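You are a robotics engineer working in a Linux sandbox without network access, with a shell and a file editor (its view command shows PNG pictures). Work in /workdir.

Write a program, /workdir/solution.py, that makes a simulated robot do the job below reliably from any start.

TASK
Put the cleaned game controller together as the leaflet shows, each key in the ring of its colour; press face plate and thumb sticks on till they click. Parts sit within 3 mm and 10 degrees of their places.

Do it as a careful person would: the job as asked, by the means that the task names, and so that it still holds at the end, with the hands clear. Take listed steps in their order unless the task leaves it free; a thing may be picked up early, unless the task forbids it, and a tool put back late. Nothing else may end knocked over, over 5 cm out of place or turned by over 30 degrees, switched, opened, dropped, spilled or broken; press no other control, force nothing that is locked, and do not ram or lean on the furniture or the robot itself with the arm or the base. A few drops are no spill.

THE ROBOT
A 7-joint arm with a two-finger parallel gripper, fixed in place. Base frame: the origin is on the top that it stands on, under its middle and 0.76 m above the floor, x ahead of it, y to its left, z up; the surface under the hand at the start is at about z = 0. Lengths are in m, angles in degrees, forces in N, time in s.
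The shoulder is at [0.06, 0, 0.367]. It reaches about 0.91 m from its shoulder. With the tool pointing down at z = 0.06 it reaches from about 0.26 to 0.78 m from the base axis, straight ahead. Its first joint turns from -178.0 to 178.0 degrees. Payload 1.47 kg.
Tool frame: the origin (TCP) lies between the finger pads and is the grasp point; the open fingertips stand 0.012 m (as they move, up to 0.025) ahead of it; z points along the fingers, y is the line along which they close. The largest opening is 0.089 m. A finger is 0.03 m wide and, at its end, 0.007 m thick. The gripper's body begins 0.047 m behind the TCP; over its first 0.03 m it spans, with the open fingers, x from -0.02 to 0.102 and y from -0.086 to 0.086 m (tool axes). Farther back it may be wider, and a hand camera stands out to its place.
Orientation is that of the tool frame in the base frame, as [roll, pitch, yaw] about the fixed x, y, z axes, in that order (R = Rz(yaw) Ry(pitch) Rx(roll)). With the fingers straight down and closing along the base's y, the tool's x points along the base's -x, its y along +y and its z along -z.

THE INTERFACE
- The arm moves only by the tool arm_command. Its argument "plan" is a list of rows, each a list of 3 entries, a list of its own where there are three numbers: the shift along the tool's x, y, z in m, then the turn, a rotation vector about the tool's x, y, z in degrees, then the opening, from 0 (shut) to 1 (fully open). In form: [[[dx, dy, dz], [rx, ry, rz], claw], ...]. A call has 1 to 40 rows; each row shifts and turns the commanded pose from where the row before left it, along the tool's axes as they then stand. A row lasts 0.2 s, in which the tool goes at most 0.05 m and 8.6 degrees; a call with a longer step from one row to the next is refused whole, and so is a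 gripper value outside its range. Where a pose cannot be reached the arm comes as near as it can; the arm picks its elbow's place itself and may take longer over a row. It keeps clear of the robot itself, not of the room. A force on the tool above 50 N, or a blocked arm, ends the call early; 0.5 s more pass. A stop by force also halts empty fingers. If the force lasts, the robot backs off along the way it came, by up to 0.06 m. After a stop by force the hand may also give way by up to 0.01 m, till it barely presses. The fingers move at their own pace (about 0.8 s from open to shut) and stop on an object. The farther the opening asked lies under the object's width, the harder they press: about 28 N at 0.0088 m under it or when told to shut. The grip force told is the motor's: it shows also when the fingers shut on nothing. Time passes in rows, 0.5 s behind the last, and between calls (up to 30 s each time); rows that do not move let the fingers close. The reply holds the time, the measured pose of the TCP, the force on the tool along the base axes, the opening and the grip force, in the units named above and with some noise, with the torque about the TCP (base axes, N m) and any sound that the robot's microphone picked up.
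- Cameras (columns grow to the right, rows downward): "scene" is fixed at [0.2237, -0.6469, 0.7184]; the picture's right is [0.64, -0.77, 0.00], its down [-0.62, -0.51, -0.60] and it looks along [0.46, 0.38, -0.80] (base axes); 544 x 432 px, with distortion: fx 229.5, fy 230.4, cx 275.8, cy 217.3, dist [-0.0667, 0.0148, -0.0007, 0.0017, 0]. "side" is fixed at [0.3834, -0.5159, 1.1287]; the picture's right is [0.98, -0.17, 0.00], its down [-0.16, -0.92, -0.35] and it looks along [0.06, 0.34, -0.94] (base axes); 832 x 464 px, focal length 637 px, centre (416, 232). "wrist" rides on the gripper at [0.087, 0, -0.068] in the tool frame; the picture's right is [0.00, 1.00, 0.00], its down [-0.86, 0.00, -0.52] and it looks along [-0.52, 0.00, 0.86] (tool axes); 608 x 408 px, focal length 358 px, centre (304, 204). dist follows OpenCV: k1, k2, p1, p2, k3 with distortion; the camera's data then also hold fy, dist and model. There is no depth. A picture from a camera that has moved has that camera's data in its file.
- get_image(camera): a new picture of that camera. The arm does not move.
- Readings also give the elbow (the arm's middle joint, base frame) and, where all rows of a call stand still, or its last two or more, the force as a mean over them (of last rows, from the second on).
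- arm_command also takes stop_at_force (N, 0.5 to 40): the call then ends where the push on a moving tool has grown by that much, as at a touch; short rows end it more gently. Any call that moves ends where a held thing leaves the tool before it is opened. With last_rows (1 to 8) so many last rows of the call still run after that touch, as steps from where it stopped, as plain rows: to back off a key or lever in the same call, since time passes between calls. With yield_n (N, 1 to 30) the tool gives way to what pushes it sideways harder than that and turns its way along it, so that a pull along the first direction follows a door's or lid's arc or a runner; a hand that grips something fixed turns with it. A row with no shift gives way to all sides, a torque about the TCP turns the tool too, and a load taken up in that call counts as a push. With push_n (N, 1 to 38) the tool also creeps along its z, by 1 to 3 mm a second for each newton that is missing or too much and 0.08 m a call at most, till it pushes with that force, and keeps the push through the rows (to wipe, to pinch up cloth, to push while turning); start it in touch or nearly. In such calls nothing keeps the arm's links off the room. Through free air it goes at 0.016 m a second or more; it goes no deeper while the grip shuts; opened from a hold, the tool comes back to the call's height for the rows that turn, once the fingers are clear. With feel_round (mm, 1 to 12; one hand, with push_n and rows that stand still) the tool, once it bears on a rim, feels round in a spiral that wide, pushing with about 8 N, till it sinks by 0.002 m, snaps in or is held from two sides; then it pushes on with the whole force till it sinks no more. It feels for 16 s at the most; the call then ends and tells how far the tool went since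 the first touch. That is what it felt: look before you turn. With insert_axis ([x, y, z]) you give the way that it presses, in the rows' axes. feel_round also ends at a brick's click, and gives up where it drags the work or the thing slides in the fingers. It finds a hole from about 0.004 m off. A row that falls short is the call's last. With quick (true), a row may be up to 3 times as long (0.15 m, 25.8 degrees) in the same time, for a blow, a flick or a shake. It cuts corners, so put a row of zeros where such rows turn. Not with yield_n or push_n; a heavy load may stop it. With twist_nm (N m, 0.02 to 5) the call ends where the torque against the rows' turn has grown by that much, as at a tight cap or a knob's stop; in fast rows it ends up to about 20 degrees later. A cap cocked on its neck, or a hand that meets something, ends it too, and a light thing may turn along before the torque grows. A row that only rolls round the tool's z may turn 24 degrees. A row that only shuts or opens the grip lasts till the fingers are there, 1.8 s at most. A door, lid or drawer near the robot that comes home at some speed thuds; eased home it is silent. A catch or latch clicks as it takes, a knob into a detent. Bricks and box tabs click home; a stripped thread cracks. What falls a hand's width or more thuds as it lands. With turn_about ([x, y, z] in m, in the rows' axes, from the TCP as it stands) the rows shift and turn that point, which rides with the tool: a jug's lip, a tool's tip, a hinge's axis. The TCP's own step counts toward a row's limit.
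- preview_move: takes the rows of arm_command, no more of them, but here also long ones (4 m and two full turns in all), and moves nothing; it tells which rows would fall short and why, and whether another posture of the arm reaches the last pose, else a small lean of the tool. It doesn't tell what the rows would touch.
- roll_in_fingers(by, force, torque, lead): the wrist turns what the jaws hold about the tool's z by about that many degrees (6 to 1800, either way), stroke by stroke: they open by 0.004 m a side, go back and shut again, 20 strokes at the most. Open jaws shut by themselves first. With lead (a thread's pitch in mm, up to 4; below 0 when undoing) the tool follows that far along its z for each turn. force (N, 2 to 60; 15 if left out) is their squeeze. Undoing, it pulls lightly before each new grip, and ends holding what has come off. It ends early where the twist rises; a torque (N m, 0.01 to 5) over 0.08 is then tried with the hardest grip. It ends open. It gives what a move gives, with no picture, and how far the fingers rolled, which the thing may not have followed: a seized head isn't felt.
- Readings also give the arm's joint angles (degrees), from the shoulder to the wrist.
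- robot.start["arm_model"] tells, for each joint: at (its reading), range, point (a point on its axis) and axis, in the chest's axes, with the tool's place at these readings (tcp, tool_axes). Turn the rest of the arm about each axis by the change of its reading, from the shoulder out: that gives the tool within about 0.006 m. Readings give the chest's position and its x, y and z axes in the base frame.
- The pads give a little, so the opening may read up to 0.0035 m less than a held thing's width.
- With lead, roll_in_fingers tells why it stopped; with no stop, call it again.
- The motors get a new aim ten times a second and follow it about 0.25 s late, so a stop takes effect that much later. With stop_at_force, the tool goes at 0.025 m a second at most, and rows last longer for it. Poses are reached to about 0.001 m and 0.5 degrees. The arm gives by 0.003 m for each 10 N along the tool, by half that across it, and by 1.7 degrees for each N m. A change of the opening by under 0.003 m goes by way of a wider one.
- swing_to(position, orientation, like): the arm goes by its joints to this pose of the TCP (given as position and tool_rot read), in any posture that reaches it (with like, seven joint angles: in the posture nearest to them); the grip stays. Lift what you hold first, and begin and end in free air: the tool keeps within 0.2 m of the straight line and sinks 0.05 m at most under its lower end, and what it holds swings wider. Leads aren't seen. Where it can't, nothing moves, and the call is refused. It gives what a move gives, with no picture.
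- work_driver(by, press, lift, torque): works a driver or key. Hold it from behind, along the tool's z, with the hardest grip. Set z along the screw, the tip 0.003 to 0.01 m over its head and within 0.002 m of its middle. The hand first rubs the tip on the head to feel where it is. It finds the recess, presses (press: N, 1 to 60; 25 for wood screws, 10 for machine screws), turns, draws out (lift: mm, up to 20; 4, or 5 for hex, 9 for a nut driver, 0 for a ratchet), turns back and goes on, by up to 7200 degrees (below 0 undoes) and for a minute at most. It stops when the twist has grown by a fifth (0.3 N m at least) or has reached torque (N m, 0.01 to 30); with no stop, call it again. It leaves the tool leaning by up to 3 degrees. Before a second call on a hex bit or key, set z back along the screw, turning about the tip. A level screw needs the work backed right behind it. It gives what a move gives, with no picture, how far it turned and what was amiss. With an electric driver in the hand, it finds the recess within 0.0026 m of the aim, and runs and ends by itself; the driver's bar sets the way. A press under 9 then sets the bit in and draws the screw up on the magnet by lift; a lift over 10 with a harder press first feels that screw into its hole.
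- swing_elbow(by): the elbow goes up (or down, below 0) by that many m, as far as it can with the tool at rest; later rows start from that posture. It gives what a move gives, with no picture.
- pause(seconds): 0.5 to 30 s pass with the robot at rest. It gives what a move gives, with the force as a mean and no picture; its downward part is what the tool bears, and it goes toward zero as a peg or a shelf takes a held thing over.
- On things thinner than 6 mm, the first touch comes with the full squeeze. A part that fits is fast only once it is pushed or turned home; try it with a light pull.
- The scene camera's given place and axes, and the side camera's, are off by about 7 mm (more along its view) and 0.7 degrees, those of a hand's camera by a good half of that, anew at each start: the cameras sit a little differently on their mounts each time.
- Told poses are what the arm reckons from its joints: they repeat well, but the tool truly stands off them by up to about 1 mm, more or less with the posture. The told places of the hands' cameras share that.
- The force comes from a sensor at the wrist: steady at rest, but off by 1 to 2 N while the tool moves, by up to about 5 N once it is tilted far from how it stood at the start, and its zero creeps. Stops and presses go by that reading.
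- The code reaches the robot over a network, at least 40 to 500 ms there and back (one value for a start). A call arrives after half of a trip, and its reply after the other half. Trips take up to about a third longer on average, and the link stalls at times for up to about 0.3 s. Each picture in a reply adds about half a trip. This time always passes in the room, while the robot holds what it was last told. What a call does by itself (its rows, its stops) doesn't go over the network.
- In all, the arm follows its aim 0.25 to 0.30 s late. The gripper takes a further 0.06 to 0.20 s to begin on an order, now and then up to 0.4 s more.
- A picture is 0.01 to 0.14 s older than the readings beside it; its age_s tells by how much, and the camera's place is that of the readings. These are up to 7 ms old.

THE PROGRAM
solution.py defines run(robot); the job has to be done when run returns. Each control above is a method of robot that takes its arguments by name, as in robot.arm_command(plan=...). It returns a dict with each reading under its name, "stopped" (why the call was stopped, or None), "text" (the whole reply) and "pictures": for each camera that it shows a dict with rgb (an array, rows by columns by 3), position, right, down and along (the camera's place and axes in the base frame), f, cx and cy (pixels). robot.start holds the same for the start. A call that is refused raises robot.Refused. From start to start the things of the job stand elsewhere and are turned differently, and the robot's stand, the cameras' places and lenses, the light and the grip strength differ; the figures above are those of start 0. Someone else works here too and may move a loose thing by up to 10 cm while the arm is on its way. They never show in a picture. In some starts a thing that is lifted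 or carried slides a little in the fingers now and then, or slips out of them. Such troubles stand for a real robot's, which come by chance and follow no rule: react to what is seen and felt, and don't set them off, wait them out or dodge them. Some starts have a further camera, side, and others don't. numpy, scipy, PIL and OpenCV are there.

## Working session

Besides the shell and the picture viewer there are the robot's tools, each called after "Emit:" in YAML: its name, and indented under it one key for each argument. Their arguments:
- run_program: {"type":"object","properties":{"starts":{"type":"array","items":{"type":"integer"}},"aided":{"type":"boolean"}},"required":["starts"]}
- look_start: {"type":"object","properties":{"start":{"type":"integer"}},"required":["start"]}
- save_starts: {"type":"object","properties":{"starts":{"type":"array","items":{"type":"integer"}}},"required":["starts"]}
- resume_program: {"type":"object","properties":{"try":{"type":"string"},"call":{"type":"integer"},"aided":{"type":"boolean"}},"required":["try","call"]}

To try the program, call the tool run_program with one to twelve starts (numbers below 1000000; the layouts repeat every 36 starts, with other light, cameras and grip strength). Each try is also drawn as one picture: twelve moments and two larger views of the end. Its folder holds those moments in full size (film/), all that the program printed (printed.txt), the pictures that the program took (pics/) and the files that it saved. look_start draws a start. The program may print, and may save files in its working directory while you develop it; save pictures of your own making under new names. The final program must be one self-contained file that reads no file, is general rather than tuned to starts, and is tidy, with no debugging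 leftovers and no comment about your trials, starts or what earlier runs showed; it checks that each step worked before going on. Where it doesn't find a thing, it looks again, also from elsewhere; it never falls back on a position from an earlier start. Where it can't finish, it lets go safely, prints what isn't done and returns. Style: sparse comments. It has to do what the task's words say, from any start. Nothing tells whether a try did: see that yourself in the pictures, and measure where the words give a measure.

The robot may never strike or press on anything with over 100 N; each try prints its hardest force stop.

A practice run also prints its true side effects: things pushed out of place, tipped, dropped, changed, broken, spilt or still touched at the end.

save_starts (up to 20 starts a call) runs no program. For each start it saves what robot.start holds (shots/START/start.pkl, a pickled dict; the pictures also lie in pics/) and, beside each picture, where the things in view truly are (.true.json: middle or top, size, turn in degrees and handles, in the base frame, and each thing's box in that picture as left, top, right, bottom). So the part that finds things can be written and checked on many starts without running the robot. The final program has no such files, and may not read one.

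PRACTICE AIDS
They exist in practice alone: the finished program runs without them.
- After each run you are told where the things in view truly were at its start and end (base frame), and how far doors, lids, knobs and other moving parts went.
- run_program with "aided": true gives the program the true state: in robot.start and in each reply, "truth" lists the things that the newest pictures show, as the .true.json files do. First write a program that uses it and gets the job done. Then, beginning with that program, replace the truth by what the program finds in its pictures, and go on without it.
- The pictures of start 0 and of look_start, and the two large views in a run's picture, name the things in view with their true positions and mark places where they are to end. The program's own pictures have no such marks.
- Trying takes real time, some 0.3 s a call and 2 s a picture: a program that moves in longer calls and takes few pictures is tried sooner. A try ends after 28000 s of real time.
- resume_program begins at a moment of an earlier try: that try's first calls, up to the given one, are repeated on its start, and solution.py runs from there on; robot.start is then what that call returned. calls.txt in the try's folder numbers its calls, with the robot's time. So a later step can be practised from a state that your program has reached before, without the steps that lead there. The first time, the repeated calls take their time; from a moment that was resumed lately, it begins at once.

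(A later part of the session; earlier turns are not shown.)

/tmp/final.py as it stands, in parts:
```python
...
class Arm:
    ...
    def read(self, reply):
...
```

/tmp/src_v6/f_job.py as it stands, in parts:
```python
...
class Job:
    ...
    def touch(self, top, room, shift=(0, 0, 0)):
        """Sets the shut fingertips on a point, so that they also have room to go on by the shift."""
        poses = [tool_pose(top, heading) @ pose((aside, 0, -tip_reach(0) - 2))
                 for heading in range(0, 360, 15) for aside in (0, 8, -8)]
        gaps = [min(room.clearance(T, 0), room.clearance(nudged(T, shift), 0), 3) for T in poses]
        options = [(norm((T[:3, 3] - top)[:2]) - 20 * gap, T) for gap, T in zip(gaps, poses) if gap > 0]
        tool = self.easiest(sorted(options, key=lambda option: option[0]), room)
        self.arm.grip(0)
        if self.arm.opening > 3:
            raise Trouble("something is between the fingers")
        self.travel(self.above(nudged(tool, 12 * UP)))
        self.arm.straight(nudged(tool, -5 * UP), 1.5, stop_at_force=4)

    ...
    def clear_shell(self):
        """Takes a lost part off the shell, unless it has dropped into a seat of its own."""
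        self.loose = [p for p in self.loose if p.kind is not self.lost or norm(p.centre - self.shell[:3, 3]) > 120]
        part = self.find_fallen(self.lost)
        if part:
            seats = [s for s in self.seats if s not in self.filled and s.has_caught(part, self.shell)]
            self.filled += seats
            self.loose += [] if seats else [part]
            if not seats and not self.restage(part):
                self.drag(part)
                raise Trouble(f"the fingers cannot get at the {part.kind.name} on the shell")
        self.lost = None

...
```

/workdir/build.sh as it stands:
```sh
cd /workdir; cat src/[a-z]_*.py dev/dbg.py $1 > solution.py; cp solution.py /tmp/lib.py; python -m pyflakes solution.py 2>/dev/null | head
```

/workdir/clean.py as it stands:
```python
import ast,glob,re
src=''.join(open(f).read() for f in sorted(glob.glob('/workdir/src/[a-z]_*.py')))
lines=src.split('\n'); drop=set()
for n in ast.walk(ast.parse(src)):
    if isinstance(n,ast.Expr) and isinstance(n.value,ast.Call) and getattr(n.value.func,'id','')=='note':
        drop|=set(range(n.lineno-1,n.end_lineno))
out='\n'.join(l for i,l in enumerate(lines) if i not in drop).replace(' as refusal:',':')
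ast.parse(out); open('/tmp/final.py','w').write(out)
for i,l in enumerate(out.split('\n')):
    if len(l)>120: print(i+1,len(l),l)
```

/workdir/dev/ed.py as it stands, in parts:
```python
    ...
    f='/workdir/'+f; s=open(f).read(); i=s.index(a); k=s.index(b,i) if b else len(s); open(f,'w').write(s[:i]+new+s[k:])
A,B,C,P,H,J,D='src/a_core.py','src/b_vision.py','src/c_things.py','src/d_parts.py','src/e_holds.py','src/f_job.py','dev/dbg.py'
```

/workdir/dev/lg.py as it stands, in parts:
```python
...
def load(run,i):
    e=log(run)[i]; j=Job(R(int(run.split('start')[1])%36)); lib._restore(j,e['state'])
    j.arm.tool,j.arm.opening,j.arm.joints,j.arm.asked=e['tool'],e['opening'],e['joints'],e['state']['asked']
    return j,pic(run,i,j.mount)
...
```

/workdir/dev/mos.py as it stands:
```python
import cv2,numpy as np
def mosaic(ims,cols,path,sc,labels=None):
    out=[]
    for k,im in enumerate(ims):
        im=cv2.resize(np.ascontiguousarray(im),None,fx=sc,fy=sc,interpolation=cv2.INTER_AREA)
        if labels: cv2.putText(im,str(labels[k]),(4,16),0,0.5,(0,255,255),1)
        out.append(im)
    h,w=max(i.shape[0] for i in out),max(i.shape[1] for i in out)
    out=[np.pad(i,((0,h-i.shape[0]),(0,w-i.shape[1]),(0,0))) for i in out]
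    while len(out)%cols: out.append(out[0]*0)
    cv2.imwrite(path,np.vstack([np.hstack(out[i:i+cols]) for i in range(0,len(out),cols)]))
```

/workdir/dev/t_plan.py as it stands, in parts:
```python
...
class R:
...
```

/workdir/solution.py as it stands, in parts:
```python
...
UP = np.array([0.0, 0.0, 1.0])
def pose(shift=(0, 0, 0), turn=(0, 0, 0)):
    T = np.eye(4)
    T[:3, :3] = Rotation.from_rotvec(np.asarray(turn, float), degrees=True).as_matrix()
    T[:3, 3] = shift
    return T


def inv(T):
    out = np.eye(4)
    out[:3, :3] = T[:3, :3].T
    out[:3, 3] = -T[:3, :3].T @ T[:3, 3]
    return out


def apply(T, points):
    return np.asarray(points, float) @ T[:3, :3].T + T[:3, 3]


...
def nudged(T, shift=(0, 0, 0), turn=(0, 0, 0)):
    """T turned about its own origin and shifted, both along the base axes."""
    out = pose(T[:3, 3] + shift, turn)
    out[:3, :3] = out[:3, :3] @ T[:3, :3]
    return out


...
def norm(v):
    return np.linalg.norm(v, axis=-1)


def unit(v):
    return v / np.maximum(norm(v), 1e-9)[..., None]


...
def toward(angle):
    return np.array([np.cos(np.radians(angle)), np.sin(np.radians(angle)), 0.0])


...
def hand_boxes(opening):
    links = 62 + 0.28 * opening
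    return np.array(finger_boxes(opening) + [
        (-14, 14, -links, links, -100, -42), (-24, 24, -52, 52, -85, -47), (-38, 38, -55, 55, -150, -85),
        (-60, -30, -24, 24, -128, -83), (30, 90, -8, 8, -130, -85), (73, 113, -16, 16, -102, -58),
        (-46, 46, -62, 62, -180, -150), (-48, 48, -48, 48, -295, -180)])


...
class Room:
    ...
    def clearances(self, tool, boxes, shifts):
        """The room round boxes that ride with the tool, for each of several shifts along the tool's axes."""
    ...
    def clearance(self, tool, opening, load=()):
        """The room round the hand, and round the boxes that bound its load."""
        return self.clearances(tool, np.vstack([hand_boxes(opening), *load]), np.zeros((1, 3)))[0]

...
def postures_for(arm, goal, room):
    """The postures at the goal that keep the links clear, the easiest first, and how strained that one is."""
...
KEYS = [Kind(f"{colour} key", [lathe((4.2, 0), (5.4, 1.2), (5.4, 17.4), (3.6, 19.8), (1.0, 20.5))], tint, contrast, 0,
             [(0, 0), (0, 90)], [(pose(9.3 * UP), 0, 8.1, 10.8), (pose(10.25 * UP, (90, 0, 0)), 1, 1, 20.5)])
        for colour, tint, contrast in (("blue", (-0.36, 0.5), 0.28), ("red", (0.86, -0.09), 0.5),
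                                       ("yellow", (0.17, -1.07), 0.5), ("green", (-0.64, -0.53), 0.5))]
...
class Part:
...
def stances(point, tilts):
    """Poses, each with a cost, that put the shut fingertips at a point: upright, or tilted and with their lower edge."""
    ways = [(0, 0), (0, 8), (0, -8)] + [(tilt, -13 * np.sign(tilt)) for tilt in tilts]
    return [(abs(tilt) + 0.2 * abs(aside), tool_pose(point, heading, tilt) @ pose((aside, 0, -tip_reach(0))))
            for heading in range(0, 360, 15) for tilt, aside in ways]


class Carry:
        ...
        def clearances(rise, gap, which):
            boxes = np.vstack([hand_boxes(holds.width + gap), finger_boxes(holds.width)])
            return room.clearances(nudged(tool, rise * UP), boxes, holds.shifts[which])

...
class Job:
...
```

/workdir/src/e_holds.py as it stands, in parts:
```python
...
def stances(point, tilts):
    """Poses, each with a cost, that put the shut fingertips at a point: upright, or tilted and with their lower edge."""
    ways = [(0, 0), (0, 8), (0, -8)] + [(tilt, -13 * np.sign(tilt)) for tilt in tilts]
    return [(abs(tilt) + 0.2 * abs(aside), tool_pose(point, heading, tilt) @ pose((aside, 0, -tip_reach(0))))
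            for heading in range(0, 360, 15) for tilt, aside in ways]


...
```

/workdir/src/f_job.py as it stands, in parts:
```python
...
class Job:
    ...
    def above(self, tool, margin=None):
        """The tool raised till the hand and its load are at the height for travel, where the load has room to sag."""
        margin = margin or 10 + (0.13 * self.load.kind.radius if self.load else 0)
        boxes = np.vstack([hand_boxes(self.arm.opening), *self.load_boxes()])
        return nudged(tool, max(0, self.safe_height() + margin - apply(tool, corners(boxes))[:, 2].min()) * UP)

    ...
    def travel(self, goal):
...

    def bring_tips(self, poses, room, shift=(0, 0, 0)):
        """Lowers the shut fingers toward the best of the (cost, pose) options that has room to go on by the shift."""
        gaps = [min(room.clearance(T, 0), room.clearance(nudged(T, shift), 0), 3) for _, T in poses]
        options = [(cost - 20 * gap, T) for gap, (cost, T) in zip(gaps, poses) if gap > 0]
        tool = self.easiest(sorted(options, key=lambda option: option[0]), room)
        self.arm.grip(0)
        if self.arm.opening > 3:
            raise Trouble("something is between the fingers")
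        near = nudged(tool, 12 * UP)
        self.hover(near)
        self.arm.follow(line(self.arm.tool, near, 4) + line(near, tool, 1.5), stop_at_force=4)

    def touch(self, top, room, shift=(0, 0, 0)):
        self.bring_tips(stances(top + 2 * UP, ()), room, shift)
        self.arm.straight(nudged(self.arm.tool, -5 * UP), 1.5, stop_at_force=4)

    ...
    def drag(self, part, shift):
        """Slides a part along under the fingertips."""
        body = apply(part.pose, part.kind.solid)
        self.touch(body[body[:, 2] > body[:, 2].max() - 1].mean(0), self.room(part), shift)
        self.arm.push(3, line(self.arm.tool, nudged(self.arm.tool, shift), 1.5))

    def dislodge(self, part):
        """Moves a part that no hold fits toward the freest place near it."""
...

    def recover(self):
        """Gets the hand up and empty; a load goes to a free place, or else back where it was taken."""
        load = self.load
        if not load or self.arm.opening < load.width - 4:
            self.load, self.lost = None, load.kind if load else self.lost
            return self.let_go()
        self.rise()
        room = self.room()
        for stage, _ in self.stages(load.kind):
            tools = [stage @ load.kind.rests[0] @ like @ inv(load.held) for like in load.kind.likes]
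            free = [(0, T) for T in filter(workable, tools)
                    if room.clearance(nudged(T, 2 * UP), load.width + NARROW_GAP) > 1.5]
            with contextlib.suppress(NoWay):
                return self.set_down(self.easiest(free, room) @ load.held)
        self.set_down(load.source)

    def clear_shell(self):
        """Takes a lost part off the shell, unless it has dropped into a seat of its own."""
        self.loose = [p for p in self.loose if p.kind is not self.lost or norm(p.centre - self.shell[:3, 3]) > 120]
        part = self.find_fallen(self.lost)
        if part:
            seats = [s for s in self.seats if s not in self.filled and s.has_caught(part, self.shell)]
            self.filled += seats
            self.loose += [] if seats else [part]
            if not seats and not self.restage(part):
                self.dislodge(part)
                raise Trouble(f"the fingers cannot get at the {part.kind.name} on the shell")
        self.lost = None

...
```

```bash
cd /workdir && cp dev/final_v1.py solution.py && sed -n 1,190p src/c_things.py
```

```text
# ---------------------------------------------------------------- the controller
# The shell's frame: origin under its middle, x toward the push keys, y away from the grips.

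HALF_OUTLINE = np.array([
    (0, -15.6), (19.7, -15.6), (28.1, -16.8), (33.6, -20.3), (39.2, -27.3), (43.1, -32.8), (48.6, -41.3),
    (53.0, -45.8), (58.4, -47.8), (64.7, -48.3), (70.0, -46.7), (73.8, -43.2), (76.9, -37.5), (78.8, -30.0),
    (79.4, -20.3), (79.3, -14.1), (78.8, -3.7), (77.6, 8.5), (76.5, 16.9), (74.8, 26.0), (71.9, 34.0),
    (67.6, 40.5), (62.4, 45.2), (55.9, 48.0), (48.1, 47.9), (39.8, 46.0), (30.0, 44.0), (20.1, 43.1),
    (9.7, 42.3), (0, 42.1)])
OUTLINE = np.vstack([HALF_OUTLINE, HALF_OUTLINE[-2:0:-1] * (-1, 1)])
RIM_POINTS, RIM_TANGENTS = along(OUTLINE, 3.0)
INNER_RIM = RIM_POINTS + 2.75 * RIM_TANGENTS[:, ::-1] * (-1, 1)
RINGS = [(36.5, 19.15), (63.5, 19.15), (50.0, 32.65), (50.0, 5.65)]
POSTS = [(-19.0, -0.85), (19.0, -0.85)]
WELLS = [(-62.0, -28.9), (62.0, -28.9)]
BAY, CROSS = (0.0, 25.0), (-50.0, 19.15)
MAT_TOP, BOARD, RIM, PLATE_THICK = 6.0, 12.0, 18.0, 9.0

SHELL = Face([level(OUTLINE, RIM), level(INNER_RIM[::-1], RIM),
              level(plus(15.8, 7.0, CROSS), 17.6), level(plus(13.95, 5.1, CROSS)[::-1], 17.6)]
             + [level(circle(7.7, c), 17.7) for c in RINGS] + [level(circle(5.65, c)[::-1], 17.7) for c in RINGS]
             + [level(rectangle(7.1, 7.1, c), 17.4) for c in POSTS])
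SHELL_SOLID = np.vstack([skin(OUTLINE, 0, BOARD, 3)] + [skin(circle(2, c, 8), 17, 31, 2) for c in POSTS]
                        + [SHELL.points, SHELL.points - 3 * UP])
PLATE_HOLES = [circle(6.5, c) for c in RINGS + POSTS] + [plus(14.55, 5.73, CROSS)]
PLATE_FACE = Face([level(loop, PLATE_THICK / 2) for loop in [OUTLINE] + [hole[::-1] for hole in PLATE_HOLES]])
SHELL_DRAWING = tones(draw((55, 85, 120), [
    (OUTLINE, (165, 165, 165)), (INNER_RIM, (45, 95, 55)), *((rectangle(7, 7, c), (165, 165, 165)) for c in POSTS),
    (rectangle(18, 10, BAY), (100, 100, 100)), *((circle(8.5, c), (90, 90, 90)) for c in WELLS)]))
PLATE_DRAWING = draw(0, [(OUTLINE, 255), *((hole, 0) for hole in PLATE_HOLES)])[..., 0]


def shell_guesses(picture):
    smooth = cv2.GaussianBlur(picture.rgb, (0, 0), 0.8)
    rims = find_drawing(picture, SHELL_DRAWING, MAT_TOP + RIM, lambda pixels: tones(sample(smooth, pixels, (90,) * 3)))
    return [nudged(T, (rise - RIM) * UP) for T in rims for rise in (0, 4, -4)]


# ---------------------------------------------------------------- the bench
# Its frame is the shell's as that lies in its jig, with the origin on the mat.

MAT = rectangle(270, 110, (0, 6))
SHELF_FRONT, SHELF_UNDERSIDE, WALL_RAIL = -18.0, 694.0, 285.0
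RACK, RACK_TOP = rectangle(71, 11.5, (182, -58.7)), 5.0
RACK_HOLES = np.array([(x, -58.7) for x in (125, 163, 201, 239)])
PEGS = [skin(circle(1.5, c, 4), 0, 10, 3) for c in ((135, 66), (185, 66))]
JIG = [skin(rectangle(*size), 0, 10, 3) for size in
       ((5, 22.5, (-85, -10.5)), (5, 22.5, (85, -10.5)), (15, 5.5, (0, 49)), (20, 5, (0, -21)))]
FIXTURES = np.vstack(PEGS + JIG + [skin(RACK, 0, RACK_TOP, 3), level(along(MAT, 3)[0], 0),
                                   skin(rectangle(16, 97, (299, 62)), -4, -2, 4)])  # the leaflet's foot
LEAFLET = [(x, -35 + 0.57 * z, z) for x in np.arange(285, 700, 12) for z in np.linspace(0, 265, 28)]
LEAFLET_SIDE = [(285, y, z) for z in np.linspace(0, 265, 28)  # open, but only the fingertips may reach in
                for y in np.arange(-35 + 0.57 * z, 160 if z > 70 else 15, 10)]
FURNISHINGS = [points - MAT_TOP * UP for points in (
    np.array(LEAFLET + LEAFLET_SIDE),
    skin(circle(62, (-25, 237)), 0, 147, 12), skin(circle(14, (-80, 228), 8), 120, 147, 12),  # jug, spout
    skin(np.array([(30, 239), (83, 249), (80, 264), (27, 254.0)]), 20, 140, 10),  # handle
    skin(circle(38, (-165, 181)), 0, 12, 12), skin(circle(18, (-165, 181)), 0, 90, 12),  # funnel
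    skin(circle(45, (-235, 281)), 0, 185, 15), skin(circle(135, (-400, 221)), 0, 100, 20))]  # soap, bowl
SCALE = skin(rectangle(85, 110, (245, 245)), -MAT_TOP, 13, 6)
ROBOT_BASE = [skin(rectangle(142, 172, (0, 30)), 68, 100, 12), skin(circle(70, (60, 0)), 100, 420, 20),
              skin(circle(135), 0, 68, 20), skin(circle(32, (-85, 174)), 100, 900, 25)]


def ground_at(bench, points):
    """The height of the bench top, the mat or the rack under each point."""
    p = apply(inv(bench), points)[..., :2]
    on_mat, on_rack = (((p > box[3]) & (p < box[1])).all(-1) for box in (MAT, RACK))
    in_hole = norm(p[..., None, :] - RACK_HOLES).min(-1) < 6.5
    return bench[2, 3] + MAT_TOP * (on_mat - 1) + RACK_TOP * (on_rack & ~in_hole)


def in_the_open(bench, points):
    """Whether the points lie on the bench, short of the wall, the bowl, the scale and the leaflet."""
    x, y, _ = np.moveaxis(apply(inv(bench), points), -1, 0)
    return (y > -350) & (y < np.select([x < -340, x < 160, x < 285], [60, 335, 140], -25))


class Room:
    """Obstacles as points, each with the margin that the hand keeps, a height to stay above, and grasps to shun."""

    def __init__(self, bench, things, floor, shunned):
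        self.bench, self.floor, self.shunned = bench, floor, shunned
        groups = [(apply(bench, np.vstack(FURNISHINGS)), 7), (np.vstack(ROBOT_BASE), 13), (apply(bench, SCALE), 2.5),
                  (apply(bench, FIXTURES), 1), *things]
        self.points = np.vstack([g for g, _ in groups]).T.copy()
        self.margins = np.concatenate([np.full(len(g), m) for g, m in groups])
        self.large = cKDTree(np.vstack([g for g, _ in groups[:3]]))

    def clearances(self, tool, boxes, shifts):
        """The room round boxes that ride with the tool, for each of several shifts along the tool's axes."""
        ends, moves = apply(tool, corners(boxes)), shifts @ tool[:3, :3].T
        low = ends[ends[:, 2] <= max(ends[:, 2].min(), self.floor + 35 - moves[:, 2].min())] + moves[:, None]
        least = (low[..., 2] - ground_at(self.bench, low).clip(self.floor)).min(1)
        least = least.clip(None, min(20.0, WALL_RAIL + 40 - apply(inv(self.bench), ends)[:, 1].max()))
        near = ((self.points > (ends.min(0) + moves.min(0) - 30)[:, None])
                & (self.points < (ends.max(0) + moves.max(0) + 30)[:, None])).all(0)
        points, margins = tool[:3, :3].T @ (self.points[:, near] - tool[:3, 3:]), self.margins[near]
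        first, last, shifts = shifts.min(0)[:, None], shifts.max(0)[:, None], np.float32(shifts.T[..., None])
        for box in boxes[..., None]:
            before, beyond = box[0::2] - points, points - box[1::2]
            close = np.maximum(before + first, beyond - last).max(0) - margins < (12 if len(least) == 1 else 4)
            if close.any():
                before, beyond = (np.float32(gaps[:, None, close] - margins[close]) for gaps in (before, beyond))
                least = np.minimum(least, np.maximum(before + shifts, beyond - shifts).max(0).min(1))
        return least

    def clearance(self, tool, opening, load=()):
        """The room round the hand, and round the boxes that bound its load."""
        return self.clearances(tool, np.vstack([hand_boxes(opening), *load]), np.zeros((1, 3)))[0]

    def headroom(self, links):
        """The room round each of the links' balls."""
        p = apply(inv(self.bench), links)
        beyond = (SHELF_FRONT, SHELF_UNDERSIDE) - p[..., 1:]
        shelf = norm(beyond.clip(0)) + beyond.max(-1).clip(None, 0)
        return np.min([shelf, WALL_RAIL - p[..., 1], self.large.query(links)[0]], axis=0) - LINK_RADIUS


def postures_for(arm, goal, room):
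    """The postures at the goal that keep the links clear, the easiest first, and how strained that one is."""
    joints = arm.chain.postures(goal)
    if not len(joints):
        return joints, np.inf
    size, headroom = np.abs(joints), room.headroom(arm.chain.links(joints)).min(1)
    strains = (size - (0, 60, 0, 167, 70, 0, 155)).clip(0) @ (0, 1, 0.3, 2, 1, 0, 0.5) + 0.1 * size[:, 4]
    strains += (size[:, 1] - 45).clip(0) * size[:, 2] / 25
    strains = np.where(headroom > 20, strains + (42 - headroom).clip(0), np.inf)
    return joints[np.argsort(strains)[:np.isfinite(strains).sum()]], strains.min()


def ducked(arm, joints, room):
    """Postures on a way that takes the links ever farther from the shelf and the wall."""
    steps = np.array([(*step, 0, 0, 0) for step in itertools.product((-3, 0, 3), repeat=4)])
    for _ in range(6):
        options = (joints + steps).clip(*(arm.chain.limits + (5, -5)).T)
        joints = options[np.exp(-room.headroom(arm.chain.links(options)) / 10).sum(1).argmin()]
        yield joints


def route(arm, goal, room, load, wide):
    """Postures to pass through on a clear way to the goal posture, or None; a wide way turns the hand high up."""
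    nodes = [arm.joints, goal]
    opening = max(arm.opening, arm.asked)
    ends, at_ends = arm.chain.place(np.array(nodes))[0], room.headroom(arm.chain.links(np.array(nodes)))
    hand_needs = min(7.0, *(room.clearance(T, opening, load) - 0.5 for T in ends))

    def toll(a, b):
        """What a leg costs beyond its length: more the nearer the links come to anything, endless if it is blocked."""
        way = np.linspace(nodes[a], nodes[b], int(np.abs((nodes[b] - nodes[a]) * LEVERS).max() / 14) + 3)
        headroom = room.headroom(arm.chain.links(way)).min(0)
        headroom[headroom > at_ends[a:min(b + 1, 2)].min(0, initial=np.inf) - 1] = np.inf
        if headroom.min() < 18 or any(room.clearance(T, opening, load) < hand_needs for T in arm.chain.place(way)[0]):
            return np.inf
        return 40 * max(0, 35 - headroom.min())

    if not wide and not toll(0, 1):
        return [goal]
    front = bearing(apply(room.bench, (60, -150, 0)) - SHOULDER)
    for T, end in zip(ends, nodes[:2]):
        stops = [tool_pose(SHOULDER * (1, 1, 0) + 350 * toward(angle) + z * UP, angle + 180)
                 for angle in (front - 55, front, azimuth(T)) for z in ((210,) if wide else (max(T[2, 3], 90), 210))]
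        nodes += [np.r_[joints[:6], end[6].clip(-170, 170)]
                  for stop in stops for joints in postures_for(arm, stop, room)[0][:1]]
        for rise, out in () if wide else ((20, 0), (50, 0), (110, 0), (10, 100)):
            raised = postures_for(arm, nudged(T, rise * UP - out * room.bench[:3, 1]), room)[0]
            nodes += [*raised[:1], *sorted(raised, key=lambda joints: norm((joints - end) * LEVERS))[:1]]
        low = list(ducked(arm, end, room))[1::3]
        nodes += low + [np.r_[max(joints[0] - away, -170), joints[1:]] for joints in (end, *low) for away in (30, 60)]
    lengths = 60 + norm((np.array(nodes)[:, None] - nodes) * LEVERS)
    costs, checked = lengths.copy(), set()
    while True:
        distance, onward = dijkstra(costs, indices=1, return_predecessors=True)
        if np.isinf(distance[0]):
            return None
        path = [0]
        while path[-1] != 1:
            path.append(onward[path[-1]])
        leg = next((leg for leg in map(tuple, np.sort([path[:-1], path[1:]], 0).T) if leg not in checked), None)
        if leg is None:
            return [nodes[k] for k in path[1:]]
        checked.add(leg)
        costs[leg] = costs[leg[::-1]] = lengths[leg] + toll(*leg)
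```

```bash
cd /workdir && sh build.sh && cp dev/final_v1.py solution.py && cd dev && cat lg.py | head -30 && cat > t_sw2.py <<'E'
from lg import *
M=pickle.load(open('matposes.pkl','rb')); lib.note=lambda *a: print(*a)
j=Job(R(1)); j.bench=j.shell=M[1]@pose((0,-6,0)); j.seats=lib.SEATS; kind=KEYS[1]
for x,y,yaw,z in [(264,75,90,0),(266,112,90,0),(230,126,0,-6)]:
    part=Part(kind,j.bench@pose((x,y,z),(0,0,yaw))@kind.rests[1],1); j.loose=[part]
    print('--',x,y,yaw, apply(inv(j.bench),part.centre))
    points, body = j.room(part).points.T, apply(part.pose, part.kind.solid)
    obstacles = cKDTree(points[points[:, 2] > body[:, 2].min() + 2])
    def crowding(shift):
        gaps = [obstacles.query(body + k * shift)[0] for k in (0.25, 0.5, 0.75, 1)]
        return np.mean(1 / (gaps[-1] + 2)) + np.mean(np.array(gaps) < 1.3)
    for a in range(0,360,30):
        shift=26*toward(a)@j.bench[:3,:3].T
        room, backs, behind = j.room(), np.outer(np.arange(6, 50, 1.5), -unit(shift)), []
        for cost, T in stances(part.centre - 2.5 * UP, (-20, 20, -30, 30)):
            free = room.clearances(T, hand_boxes(0), backs @ T[:3, :3]) > 0.3
            behind += [(cost + norm(back), nudged(T, back)) for back in backs[free][:1]]
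        r2=j.room(part)
        ok=[(c,T) for c,T in behind if min(r2.clearance(T,0),r2.clearance(nudged(T,shift),0))>0]
        reach=[c for c,T in ok if len(postures_for(j.arm,T,r2)[0])]
        print(a,round(crowding(shift),3),len(behind),len(ok),len(reach), np.round(min(reach,default=-1)))
E
python t_sw2.py
```

```text
import sys; sys.path[:0]=['/tmp','/workdir/dev']
import os; os.environ['OMP_NUM_THREADS']=os.environ['OPENBLAS_NUM_THREADS']='1'
from lib import *
import lib,pickle,time,glob
from mos import mosaic
from t_plan import R
np.set_printoptions(suppress=True,precision=1,linewidth=200)
lib.note=lambda *a: print(*a)
_c={}
def log(run):
    if run not in _c: _c[run]=pickle.load(open(f'/workdir/runs/{run}/log.pkl','rb'))
    return _c[run]
def load(run,i):
    e=log(run)[i]; j=Job(R(int(run.split('start')[1])%36)); lib._restore(j,e['state'])
    j.arm.tool,j.arm.opening,j.arm.joints,j.arm.asked=e['tool'],e['opening'],e['joints'],e['state']['asked']
    return j,pic(run,i,j.mount)
def pic(run,i,mount):
    e=log(run)[i]; return Picture(dict(e['data'],rgb=cv2.imdecode(e['png'],1)),e['tool'],e['opening'],mount)
def bgr(p,g=1.0): return np.uint8(255*(p.rgb[...,::-1]/255)**g).copy()
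def crop(p,at,r=60,sc=4,marks=(),g=0.6):
    c=p.project(np.array(at,float)); A=np.array([[sc,0,sc*(r-c[0])],[0,sc,sc*(r-c[1])]],float)
    im=cv2.warpAffine(bgr(p,g),A,(2*r*sc,2*r*sc),flags=cv2.INTER_CUBIC)
    for pts,col in marks:
        for q in p.project(pts)@A[:,:2].T+A[:,2]: cv2.circle(im,tuple(np.int32(np.round(q))),1,col,-1)
    return im
if __name__=='__main__':
    # lg.py cols scale run:i,i run:i
    ims,ls=[],[]
    for a in sys.argv[3:]:
        run,ii=a.split(':')
-- 264 75 90 [264.   75.    5.4]
0 0.017 11 0 0 -1
30 0.021 1 0 0 -1
60 0.026 0 0 0 -1
90 0.029 0 0 0 -1
120 0.026 0 0 0 -1
150 0.021 0 0 0 -1
180 0.019 0 0 0 -1
210 0.018 0 0 0 -1
240 0.018 0 0 0 -1
270 0.022 0 0 0 -1
300 0.023 0 0 0 -1
330 0.019 1 0 0 -1
-- 266 112 90 [266.  112.    5.4]
0 0.044 4 0 0 -1
30 0.115 1 0 0 -1
60 0.141 0 0 0 -1
90 0.154 0 0 0 -1
120 0.141 0 0 0 -1
150 0.117 0 0 0 -1
180 0.044 0 0 0 -1
210 0.027 0 0 0 -1
240 0.022 0 0 0 -1
270 0.02 0 0 0 -1
300 0.022 0 0 0 -1
330 0.027 0 0 0 -1
-- 230 126 0 [230.  126.   -0.6]
0 0.118 0 0 0 -1
30 0.175 0 0 0 -1
60 0.092 0 0 0 -1
90 0.082 0 0 0 -1
120 0.095 0 0 0 -1
150 0.166 0 0 0 -1
180 0.118 0 0 0 -1
210 0.139 0 0 0 -1
240 0.077 0 0 0 -1
270 0.057 0 0 0 -1
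300 0.071 0 0 0 -1
330 0.139 0 0 0 -1
```

```bash
cd /workdir && sed -i 's/(tilt, -13 \* np.sign(tilt))/(tilt, 15 * np.sign(tilt))/' src/e_holds.py && sh build.sh && cp dev/final_v1.py solution.py && cd dev && python t_sw2.py && python t_sweep.py; cat /tmp/corner.py
```

```text
-- 264 75 90 [264.   75.    5.4]
0 0.017 52 0 0 -1
30 0.021 25 0 0 -1
60 0.026 14 0 0 -1
90 0.029 3 1 1 52.0
120 0.026 0 0 0 -1
150 0.021 0 0 0 -1
180 0.019 0 0 0 -1
210 0.018 0 0 0 -1
240 0.018 0 0 0 -1
270 0.022 1 1 1 52.0
300 0.023 6 0 0 -1
330 0.019 23 0 0 -1
-- 266 112 90 [266.  112.    5.4]
0 0.044 25 0 0 -1
30 0.115 19 0 0 -1
60 0.141 6 0 0 -1
90 0.154 0 0 0 -1
120 0.141 0 0 0 -1
150 0.117 0 0 0 -1
180 0.044 0 0 0 -1
210 0.027 0 0 0 -1
240 0.022 0 0 0 -1
270 0.02 0 0 0 -1
300 0.022 0 0 0 -1
330 0.027 0 0 0 -1
-- 230 126 0 [230.  126.   -0.6]
0 0.118 0 0 0 -1
30 0.175 0 0 0 -1
60 0.092 0 0 0 -1
90 0.082 0 0 0 -1
120 0.095 0 0 0 -1
150 0.166 0 0 0 -1
180 0.118 0 0 0 -1
210 0.139 0 0 0 -1
240 0.077 0 0 0 -1
270 0.057 0 0 0 -1
300 0.071 0 0 0 -1
330 0.139 0 0 0 -1
-- 264 75 90
  hover [[-0.87, 0.0, 0.5, 245.75], [0.0, 1.0, -0.0, 80.05], [-0.5, 0.0, -0.87, 43.88]] [0. 0. 0.]
sweep [264.   75.    5.4] [11.6 -3.1  0. ] 0.017067151486382114 0.016935466303248985
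4.1
-- 266 112 90
8.9
-- 266 112 0
8.2
-- 277 124 0
9.3
-- 230 126 0
7.1
-- 270 90 45
9.5
-- 277 60 90
10.3
-- 60 -12 20
  hover [[0.24, -0.97, -0.09, 66.05], [-0.91, -0.26, 0.33, 6.41], [-0.34, 0.0, -0.94, 55.33]] [0. 0. 0.]
sweep [ 60.  -12.   17.4] [ -6.  -10.4   0. ] 0.0934002312179393 0.08105760088093028
2.9
def _put(j,kind,goals):
    part=j.locate(kind); room=j.room(part)
    plan=Carry(j.arm,kind,part.pose,ANY_HOLDS,room).to([(g,0) for g in goals],room)
    if not plan: raise GivenUp('TEST no plan')
    j.pick(part,plan); j.set_down(plan.goal); note('TEST put',plan.cost)
def _corner(j):
    kind=KEYS[1]
    if lean_of(j.locate(kind).pose)<45: _put(j,kind,[j.bench@pose((150,0,0),(0,0,a))@kind.rests[1] for a in range(0,360,45)])
    _put(j,kind,[j.bench@pose((264,75,0),(0,0,a))@kind.rests[1] for a in (90,-90)])
    part=j.locate(kind); body=apply(part.pose,kind.solid); top=body[body[:,2]>body[:,2].max()-1].mean(0)
    shift=j.bench[:3,1]*(112-apply(inv(j.bench),top)[1])
    j.touch(top,j.room(part),shift,(-20,20,-30,30)); j.arm.push(3,line(j.arm.tool,nudged(j.arm.tool,shift),1.5)); j.rise(); note('TEST dragged')
    j.loose=[p for p in j.loose if p is not part]+[Part(kind,nudged(part.pose,shift),0.5)]
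def _clear(j):
    for q in j.inspect(apply(j.bench,(232,74,10))): j.restage(q)
def _asm(j):
    j.persist(j.prepare)
    S={s.kind:s for s in j.seats}
    j.persist(_clear,j)
    j.persist(_corner,j)
    j.persist(j.fill,S[KEYS[1]])
Job.assemble=_asm
```

```bash
cd /workdir && grep -n -A3 "^[0-9. ]*drag\|[ ]drag " runs/*/notes.txt | cut -c1-200 | head -80; ls runs | tail -15
```

```text
runs/046_start101/notes.txt:135: 794 p96 drag [274.8 -31.6 52.6] [-24.0  0.1  0.0] 0.03 0.05
runs/046_start101/notes.txt-136- 800 p96 TROUBLE the fingers cannot get at the face plate
runs/046_start101/notes.txt-137- 806 p97 plate [119.0 17.7 22.3  4.7 -8.7 54.4] 0.61
runs/046_start101/notes.txt-138- 806 p97 found face plate [72.0 96.4 22.3] 9.55 0.61
--
runs/046_start101/notes.txt:174:1032 p124 drag [-234.8  58.3  38.0] [ -6.3 -23.2  0.0] 0.02 0.02
runs/046_start101/notes.txt-175-1038 p124 TROUBLE the fingers cannot get at the face plate
runs/046_start101/notes.txt-176-1050 p125 plate [-80.8 270.0  3.9  0.0  0.0 26.8] 0.12
runs/046_start101/notes.txt-177-1055 p126 plate [-92.8 260.6  3.9 -0.0  0.0 33.0] 0.15
--
runs/046_start101/notes.txt:184:1104 p131 drag [-131.3 128.7  8.5] [-12.1 -20.7  0.0] 0.04 0.05
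runs/046_start101/notes.txt-185-1109 p131 TROUBLE the fingers cannot get at the face plate
--
runs/066_start354/notes.txt:55:1066 p35 drag [47.7 34.2 26.4] [ 6.2 23.2 0.0] 0.22 0.52
runs/066_start354/notes.txt-56-1072 p35 TROUBLE the fingers cannot get at the yellow key on the shell
runs/066_start354/notes.txt-57-1078 p36 changes [19.4 17.3 12.2 10.7 10.5 9.7 9.1]
runs/066_start354/notes.txt-58-1085 p39 fallen yellow key [49.7 32.5 15.0] 34.04 0.73
--
runs/066_start354/notes.txt:60:1122 p39 drag [49.8 34.3 26.2] [-0.0 24.0 0.0] 0.22 0.47
runs/066_start354/notes.txt-61-1128 p39 TROUBLE the fingers cannot get at the yellow key on the shell
runs/066_start354/notes.txt-62-1135 p40 changes [17.8 15.6 11.7 10.3 9.4]
runs/066_start354/notes.txt-63-1141 p43 fallen yellow key [49.9 32.2 14.5] 13.06 0.64
--
runs/066_start354/notes.txt:65:1178 p43 drag [50.4 31.2 25.3] [-6.2 23.2 0.0] 0.21 0.43
runs/066_start354/notes.txt-66-1184 p43 TROUBLE the fingers cannot get at the yellow key on the shell
runs/066_start354/notes.txt-67-1191 p44 changes [25.9 20.9 17.6 13.7 12.5 10.0]
runs/066_start354/notes.txt-68-1198 p47 fallen yellow key [49.0 31.9 14.0] 145.94 0.73
--
runs/066_start354/notes.txt:70:1233 p47 drag [48.4 33.5 25.2] [-6.2 23.2 0.0] 0.25 0.49
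runs/066_start354/notes.txt-71-1240 p47 TROUBLE the fingers cannot get at the yellow key on the shell
runs/066_start354/notes.txt-72-1246 p48 changes [17.9 17.1 12.6 10.1 9.4]
runs/066_start354/notes.txt-73-1253 p51 fallen yellow key [49.6 31.9 14.1] 145.39 0.73
--
runs/066_start354/notes.txt:75:1284 p51 drag [49.5 33.8 25.2] [-6.2 23.2 0.0] 0.25 0.50
runs/066_start354/notes.txt-76-1290 p51 TROUBLE the fingers cannot get at the yellow key on the shell
runs/066_start354/notes.txt-77-1297 p52 changes [15.2 15.1 10.9 10.0 9.0]
runs/066_start354/notes.txt-78-1304 p55 fallen yellow key [50.2 33.4 28.3] 167.57 0.26
--
runs/066_start354/notes.txt:81:1351 p58 drag [50.5 33.5 27.0] [-6.2 23.2 0.0] 0.21 0.48
runs/066_start354/notes.txt-82-1357 p58 TROUBLE the fingers cannot get at the yellow key on the shell
runs/066_start354/notes.txt-83-1366 p59 changes [17.3 16.2 15.6 11.0 10.0 9.5]
runs/066_start354/notes.txt-84-1373 p62 fallen yellow key [49.5 32.7 15.1] 34.30 0.73
--
runs/066_start354/notes.txt:86:1409 p62 drag [49.2 34.5 26.3] [-0.0 24.0 0.0] 0.22 0.43
runs/066_start354/notes.txt-87-1415 p62 TROUBLE the fingers cannot get at the yellow key on the shell
--
runs/069_start1/notes.txt:15: 264 p27 drag [263.9 74.6 10.5] [-7.8 -4.4 0.0] 0.02 0.02
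runs/069_start1/notes.txt-16- 269 p27 TROUBLE the fingers cannot get at the red key
runs/069_start1/notes.txt-17- 277 p29 found red key [261.3 75.1  5.9] 89.99 0.75
runs/069_start1/notes.txt:18: 297 p29 drag [261.3 75.1 10.9] [-6.4 -6.3 0.0] 0.02 0.02
runs/069_start1/notes.txt-19- 301 p29 TROUBLE the fingers cannot get at the red key
runs/069_start1/notes.txt-20- 318 p31 found red key [259.0 75.5  6.2] 90.00 0.82
runs/069_start1/notes.txt-21- 318 p31 restage red key 90.00 90.00 [-12.0  0.0 22.2] 3.38 [ 0.0 85.0 5.4] 84.56 130.76
059_start354
059_start355
059_start356
059_start357
059_start358
060_start354
061_start354
062_start354
063_start354
064_start354
065_start354
066_start354
067_start354
068_start354
069_start1
```

```bash
cd /workdir && cp -r src /tmp/src_v7_sweep && cp /tmp/src_v6/e_holds.py src/e_holds.py && python - <<'E'
old=open('/tmp/src_v6/f_job.py').read(); s=open('src/f_job.py').read()
a,b=old.index('    def touch(self'),old.index('    def recover(self')
c,d=s.index('    def bring_tips(self'),s.index('    def recover(self')
block=old[a:b].replace("self.travel(self.above(nudged(tool, 12 * UP)))","self.travel(self.above(nudged(tool, 12 * UP)))")
s=s[:c]+block+s[d:]
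s=s.replace('self.dislodge(part)','self.drag(part)')
open('src/f_job.py','w').write(s)
E
diff -u /tmp/src_v6/f_job.py src/f_job.py; python clean.py; sh build.sh; python -c "import ast;ast.parse(open('/tmp/final.py').read())"; grep -n "note\|dislodge\|stances" /tmp/final.py; wc /tmp/final.py
```

```text
--- /tmp/src_v6/f_job.py	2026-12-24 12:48:21.014076922 +0000
+++ src/f_job.py	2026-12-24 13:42:07.796909861 +0000
@@ -105,24 +105,35 @@
 
     def rise(self, margin=None):
         tool, high = self.arm.tool, self.above(self.arm.tool, margin)
-        if high[2, 3] > tool[2, 3]:
+        if high[2, 3] > tool[2, 3] + 1.5:
             low = nudged(tool, min(14, high[2, 3] - tool[2, 3]) * UP)
             self.arm.follow(line(tool, low, 4) + line(low, high, 12))
 
-    def lift(self):
-        """Raises the load, by way of a step aside if something overhangs it."""
-        room, high, boxes = self.room(floor=self.safe_height()), self.above(self.arm.tool), self.load.boxes()
+    def sidestep(self, high):
+        """The shift that takes a raised pose out from under whatever overhangs it."""
+        room, boxes = self.room(floor=self.safe_height()), self.load_boxes()
 
         def gap(shift):
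             return min(7, room.clearance(nudged(high, shift), self.arm.opening, boxes))
 
-        if gap(0) < 2:
-            shifts = [way * toward(angle) for way in (0, 15, 30, 45, 60) for angle in range(0, 360, 45)]
+        shifts = [way * toward(angle) for way in (0, 15, 30, 45, 60) for angle in range(0, 360, 45)]
+        return max(shifts, key=gap) if gap(0) < 2 else shifts[0]
+
+    def lift(self):
+        """Raises the hand for travel, by way of a step aside if need be."""
+        step = self.sidestep(self.above(self.arm.tool))
+        if step.any():
+            note("sidestep", step @ self.bench[:3, :3])
             self.rise(margin=4)
-            self.arm.straight(nudged(self.arm.tool, max(shifts, key=gap)), 5, stop_at_force=4)
+            self.arm.straight(nudged(self.arm.tool, step), 5, stop_at_force=4)
         self.rise()
 
+    def hover(self, tool):
+        high = self.above(tool)
+        self.travel(nudged(high, self.sidestep(high)))
+
     def travel(self, goal):
+        self.lift()
         room = self.room(floor=self.safe_height())
         for posture, wide in itertools.product(postures_for(self.arm, goal, room)[0][:12:4], (False, True)):
             path = route(self.arm, posture, room, self.load_boxes(), wide)
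@@ -328,7 +339,8 @@
                 pictures.append(self.look(point, 150, tilt=0, unlike=pictures))
             part = tumbled(kind, pictures, picture.eye, point, self.white)
             note("fallen", kind.name, *([apply(inv(self.bench), part.centre), lean_of(part.pose), part.share] if part else []))
-            if part and part.share > 0.3 and np.median(differs[picture.mask(part.pieces)]) > 0.13:
+            if part and part.share > 0.3 and np.median(differs[picture.mask(part.pieces)]) > 0.13 \
+                    and not sunk_in_board(part.kind, inv(self.shell) @ part.pose):
                 self.follow_shell(pictures[0])
                 self.searches = 0
                 return part
@@ -352,7 +364,7 @@
         roomy = self.room(part).clearance(source @ plan.tool, plan.width + WIDE_GAP) > 0.5
         self.failed_grasps.append(source @ plan.tool)
         arm.grip(plan.width + (WIDE_GAP if roomy else NARROW_GAP))
-        self.travel(self.above(source @ plan.tool))
+        self.hover(source @ plan.tool)
         self.loose.remove(part)
         picture = self.picture()
         seen = fit(kind, source, [picture], (2, 2, 0.05, 0.05, 0.05, 3 if kind.period else 0.05))[0]
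@@ -375,7 +387,6 @@
         self.load = Load(kind, plan.width, nudged(held, offset(held, inv(arm.tool) @ seen)[:3] * (1, 0, 1)), seen)
         self.loose.remove(part)
         self.failed_grasps, self.lost = [], None
-        self.lift()
 
     def let_go(self):
         self.arm.grip(max(self.arm.opening, self.load.width if self.load else 0) + NARROW_GAP)
1438:        """Looks closely from two sides, notes what lies round the point and gives the parts that are sure."""
 1785 11253 90937 /tmp/final.py
```

```bash
cd /workdir && cat src/b_vision.py
```

```text
# ---------------------------------------------------------------- pictures and edge fitting

def sample(image, pixels, border=0):
    pixels = np.asarray(pixels, np.float32)
    return cv2.remap(image, pixels[..., 0], pixels[..., 1], cv2.INTER_LINEAR, borderValue=border)


def edge_field(rgb):
    """The directions of a picture's edges as doubled angles; weak edges and soft shadows count less."""
    fine, soft = (np.gradient(cv2.GaussianBlur(np.log(rgb + 30), (0, 0), blur), axis=(0, 1)) for blur in (0.9, 2.5))
    sharp = (np.hypot(*map(norm, fine)) - np.hypot(*map(norm, soft))).clip(0)[..., None] ** 2
    dy, dx = fine
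    field = unit(np.dstack([(dx * dx - dy * dy).sum(2), (2 * dx * dy).sum(2)])) * sharp / (sharp + 0.016 ** 2)
    return cv2.GaussianBlur(np.float32(field), (0, 0), 0.6)


class Picture:
    """A wrist picture with the tool pose at which it was taken."""

    def __init__(self, data, tool, opening, mount):
        self.rgb = np.asarray(data["rgb"], np.float32)
        self.f, self.centre = data["f"], np.array([data["cx"], data["cy"]])
        self.tool, self.opening = tool, opening
        self.field = edge_field(self.rgb)
        self.camera = self.tool @ mount
        self.to_camera = inv(self.camera)
        self.eye = self.camera[:3, 3]
        self.fingers = self.mask([apply(self.tool, corners(b)) for b in finger_boxes(self.opening)], 2)
        self.contrast = np.float32(~self.fingers)

    def project(self, points):
        p = apply(self.to_camera, points)
        return self.centre + self.f * p[..., :2] / np.maximum(p[..., 2:], 5.0)

    def normals(self, points, tangents):
        return unit((self.project(points + 0.1 * tangents) - self.project(points))[:, ::-1] * (-1, 1))

    def on_level(self, pixel, z):
        ray = (pixel - self.centre) / self.f @ self.camera[:3, :2].T + self.camera[:3, 2]
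        return self.eye + ray * (z - self.eye[2]) / np.minimum(ray[..., 2:], -0.01)

    def ground(self, z):
        """The point at height z behind each pixel."""
        return self.on_level(np.dstack(np.indices(self.rgb.shape[:2])[::-1]), z)

    def mask(self, pieces, grow=0):
        """The pixels covered by convex pieces."""
        out = np.zeros(self.rgb.shape[:2], np.uint8)
        for piece in pieces:
            ahead = piece[apply(self.to_camera, piece)[:, 2] > 20]
            if len(ahead) > 2:
                cv2.fillConvexPoly(out, cv2.convexHull(np.round(self.project(ahead) * 8).astype(np.int32)), 1, shift=3)
        return cv2.dilate(out, np.ones((2 * grow + 1,) * 2, np.uint8)) > 0

    def shows(self, pixels, hidden=None):
        hidden = self.fingers if hidden is None else hidden | self.fingers
        h, w = hidden.shape
        u, v = np.round(pixels).astype(int).T
        inside = (u > 3) & (u < w - 4) & (v > 3) & (v < h - 4)
        return inside & ~hidden[v.clip(0, h - 1), u.clip(0, w - 1)]

    def colours(self, points):
        """The colours at those of the points that show."""
        pixels = self.project(points)
        return sample(self.rgb, pixels[None])[0, self.shows(pixels)]

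    def profiles(self, pixels, normals, steps):
        at = (pixels[:, None] + steps[:, None] * normals[:, None]).astype(np.float32)
        return cv2.remap(self.rgb, at[..., 0], at[..., 1], cv2.INTER_CUBIC, borderMode=cv2.BORDER_REPLICATE)


def find_edges(shape, picture, pixels, normals, reach):
    """Distance along each normal to the best edge within reach, and that edge's strength."""
    steps = np.arange(-reach - 2, reach + 2.01, 0.25)
    slope = shape.slope(picture.profiles(pixels, normals, steps))
    peak = (slope >= np.roll(slope, 1, 1)) & (slope >= np.roll(slope, -1, 1)) & (np.abs(steps) <= reach)
    score = np.where(peak, slope * np.exp(-0.5 * (steps / reach) ** 2), 0)
    row, i = np.arange(len(pixels)), score.argmax(1).clip(1, len(steps) - 2)
    a, b, c = slope[row, i - 1], slope[row, i], slope[row, i + 1]
    return steps[i] + 0.125 * ((a - c) / np.minimum(a - 2 * b + c, -1e-6)).clip(-1, 1), score[row, i]


def fit(shape, start, pictures, spread, reaches=(4, 3, 2, 1.5, 1.5), hide=(), axes=np.eye(3)):
    """Moves a shape from its start pose onto the edges in the pictures.

    `spread` says how far it may shift and turn along `axes`, `hide` lists pieces that may cover it.
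    Gives the pose and the share of the shape's edges that were found there.
    """
    T, share = start, 0.0
    basis = np.kron(np.eye(2), axes)
    prior = basis @ np.diag(1 / np.square(np.asarray(spread, float))) @ basis.T
    hidden = [p.mask(hide, 2) for p in pictures]
    for reach in reaches:
        slopes, gaps, found = [], [], []
        for picture, covered in zip(pictures, hidden):
            points, normals = shape.edges(T, picture)
            seen = picture.shows(picture.project(points), covered)
            if seen.sum() < 4:
                continue
            points, normals = points[seen], normals[seen]
            pixels = picture.project(points)
            gap, strength = find_edges(shape, picture, pixels, normals, reach)
            rate = np.stack([((picture.project(points + 0.1 * e) - pixels) * normals).sum(1) * 10
                             for e in np.eye(3)], 1)
            slopes.append(np.c_[rate, np.radians(np.cross(points - T[:3, 3], rate))])
            gaps.append(gap)
            found.append(strength > 1)
        if sum(map(len, gaps)) < 12:
            return T, 0.0
        J, gap, found = np.vstack(slopes), np.concatenate(gaps), np.concatenate(found)
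        drift, step = offset(start, T), np.zeros(6)
        for scale in np.geomspace(reach, 0.15 * reach, 6):
            weight = found / (1 + ((gap - J @ step) / scale) ** 2) / (0.5 * reach) ** 2
            step = np.linalg.solve(J.T @ (J * weight[:, None]) + prior, J.T @ (gap * weight) - prior @ drift)
        T = nudged(T, step[:3], step[3:])
        gap = gap - J @ step
        blur = np.clip(np.median(gap), -0.5, 0.5)  # a soft lens moves all edges alike
        share = np.mean(found & (np.abs(gap - blur) < 0.6))
    return T, share


class Face:
    """The bright top of the shell or the plate, given as loops with the bright side on their left."""

    def __init__(self, loops, spacing=2.0):
        self.points, self.tangents = (np.vstack(x) for x in zip(*(along(loop, spacing) for loop in loops)))

    def edges(self, T, picture):
        points = apply(T, self.points)
        return points, picture.normals(points, self.tangents @ T[:3, :3].T)

    @staticmethod
    def slope(colours):
        return -gaussian_filter1d(colours.max(2), 2, axis=1, order=1) / 0.7


def find_drawing(picture, drawing, z, features):
    """The likeliest poses of a flat drawing (2 mm a pixel) at height z; `features` gives the like for pixels."""
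    middle = picture.on_level(picture.centre, z)
    grid = (np.arange(340) - 170) * 2.0
    top_view = features(picture.project(middle + np.dstack(np.meshgrid(grid, grid) + (np.zeros((340, 340)),))))
    half, peaks = (len(drawing) - 1) / 2, []
    for yaw in range(0, 360, 4):
        turned = cv2.warpAffine(drawing, cv2.getRotationMatrix2D((half, half), -yaw, 1), drawing.shape[:2],
                                borderMode=cv2.BORDER_REPLICATE)
        _, match, _, at = cv2.minMaxLoc(cv2.matchTemplate(np.float32(top_view), turned, cv2.TM_CCOEFF_NORMED))
        peaks.append((match, yaw, *at))
    return [pose(middle + (2 * (u + half - 170), 2 * (v + half - 170), 0), (0, 0, yaw))
            for _, yaw, u, v in sorted(peaks, reverse=True)[:12]]


def tones(rgb):
    logs = np.log(rgb + 8)
    grey = logs.mean(2)
    return np.dstack([logs - grey[..., None], 0.3 * (grey - cv2.GaussianBlur(grey, (0, 0), 8))])


def best_fit(shape, starts, *how):
    """The best of the fits from several starts; a good one ends the search."""
    best = np.eye(4), 0.0
    for start in starts:
        best = max(best, fit(shape, start, *how), key=lambda found: found[1])
        if best[1] > 0.8:
            break
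    return best


def find_mat(pictures):
    """The rough pose of the blue mat from pictures with told camera places, and how much of it shows."""
    grid = np.dstack(np.meshgrid(np.arange(-200, 1000, 5.0), np.arange(-750, 750, 5.0), 6.0))
    blue = np.zeros(grid.shape[:2], np.float32)
    for data in pictures:
        p = (grid - np.array(data["position"]) * 1000) @ np.array([data["right"], data["down"], data["along"]]).T
        ray = (p[..., :2] / np.maximum(p[..., 2:], 1)).clip(-2, 2)
        k1, k2 = data.get("dist", (0, 0))[:2]
        square = norm(ray)[..., None] ** 2
        pixels = (data["cx"], data["cy"]) + data["f"] * ray * (1 + k1 * square + k2 * square ** 2)
        logs = np.log(sample(cv2.GaussianBlur(np.float32(data["rgb"]), (0, 0), 1), pixels) + 8)
        blue = np.maximum(blue, ((logs[..., 2] - logs[..., 0] - 0.3) / 0.25).clip(0, 1))
    best = []
    for yaw in range(0, 180, 2):
        stencil = np.zeros((141, 141), np.float32)
        for grow, value in ((35, -2), (0, 1)):
            outline = apply(pose(turn=(0, 0, yaw)), level(rectangle(270 + grow, 110 + grow), 0))[:, :2]
            cv2.fillPoly(stencil, [np.round(outline / 5 + 70).astype(np.int32)], value)
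        _, match, _, at = cv2.minMaxLoc(cv2.filter2D(blue, -1, stencil, borderType=cv2.BORDER_CONSTANT))
        best.append((match / np.sum(stencil > 0), yaw, *at))
    match, yaw, u, v = max(best)
    facing_robot = grid[v, u] @ toward(yaw + 90) > 0
    return pose(grid[v, u], (0, 0, yaw if facing_robot else yaw - 180)), match


def draw(ground, patches):
    image = np.full((360, 360, 3), ground, np.uint8)
    for outline, colour in patches:
        cv2.fillPoly(image, [np.round(outline * 2 + 179.5).astype(np.int32)], colour)
    return cv2.resize(image, (90, 90), interpolation=cv2.INTER_AREA).astype(np.float32)
```

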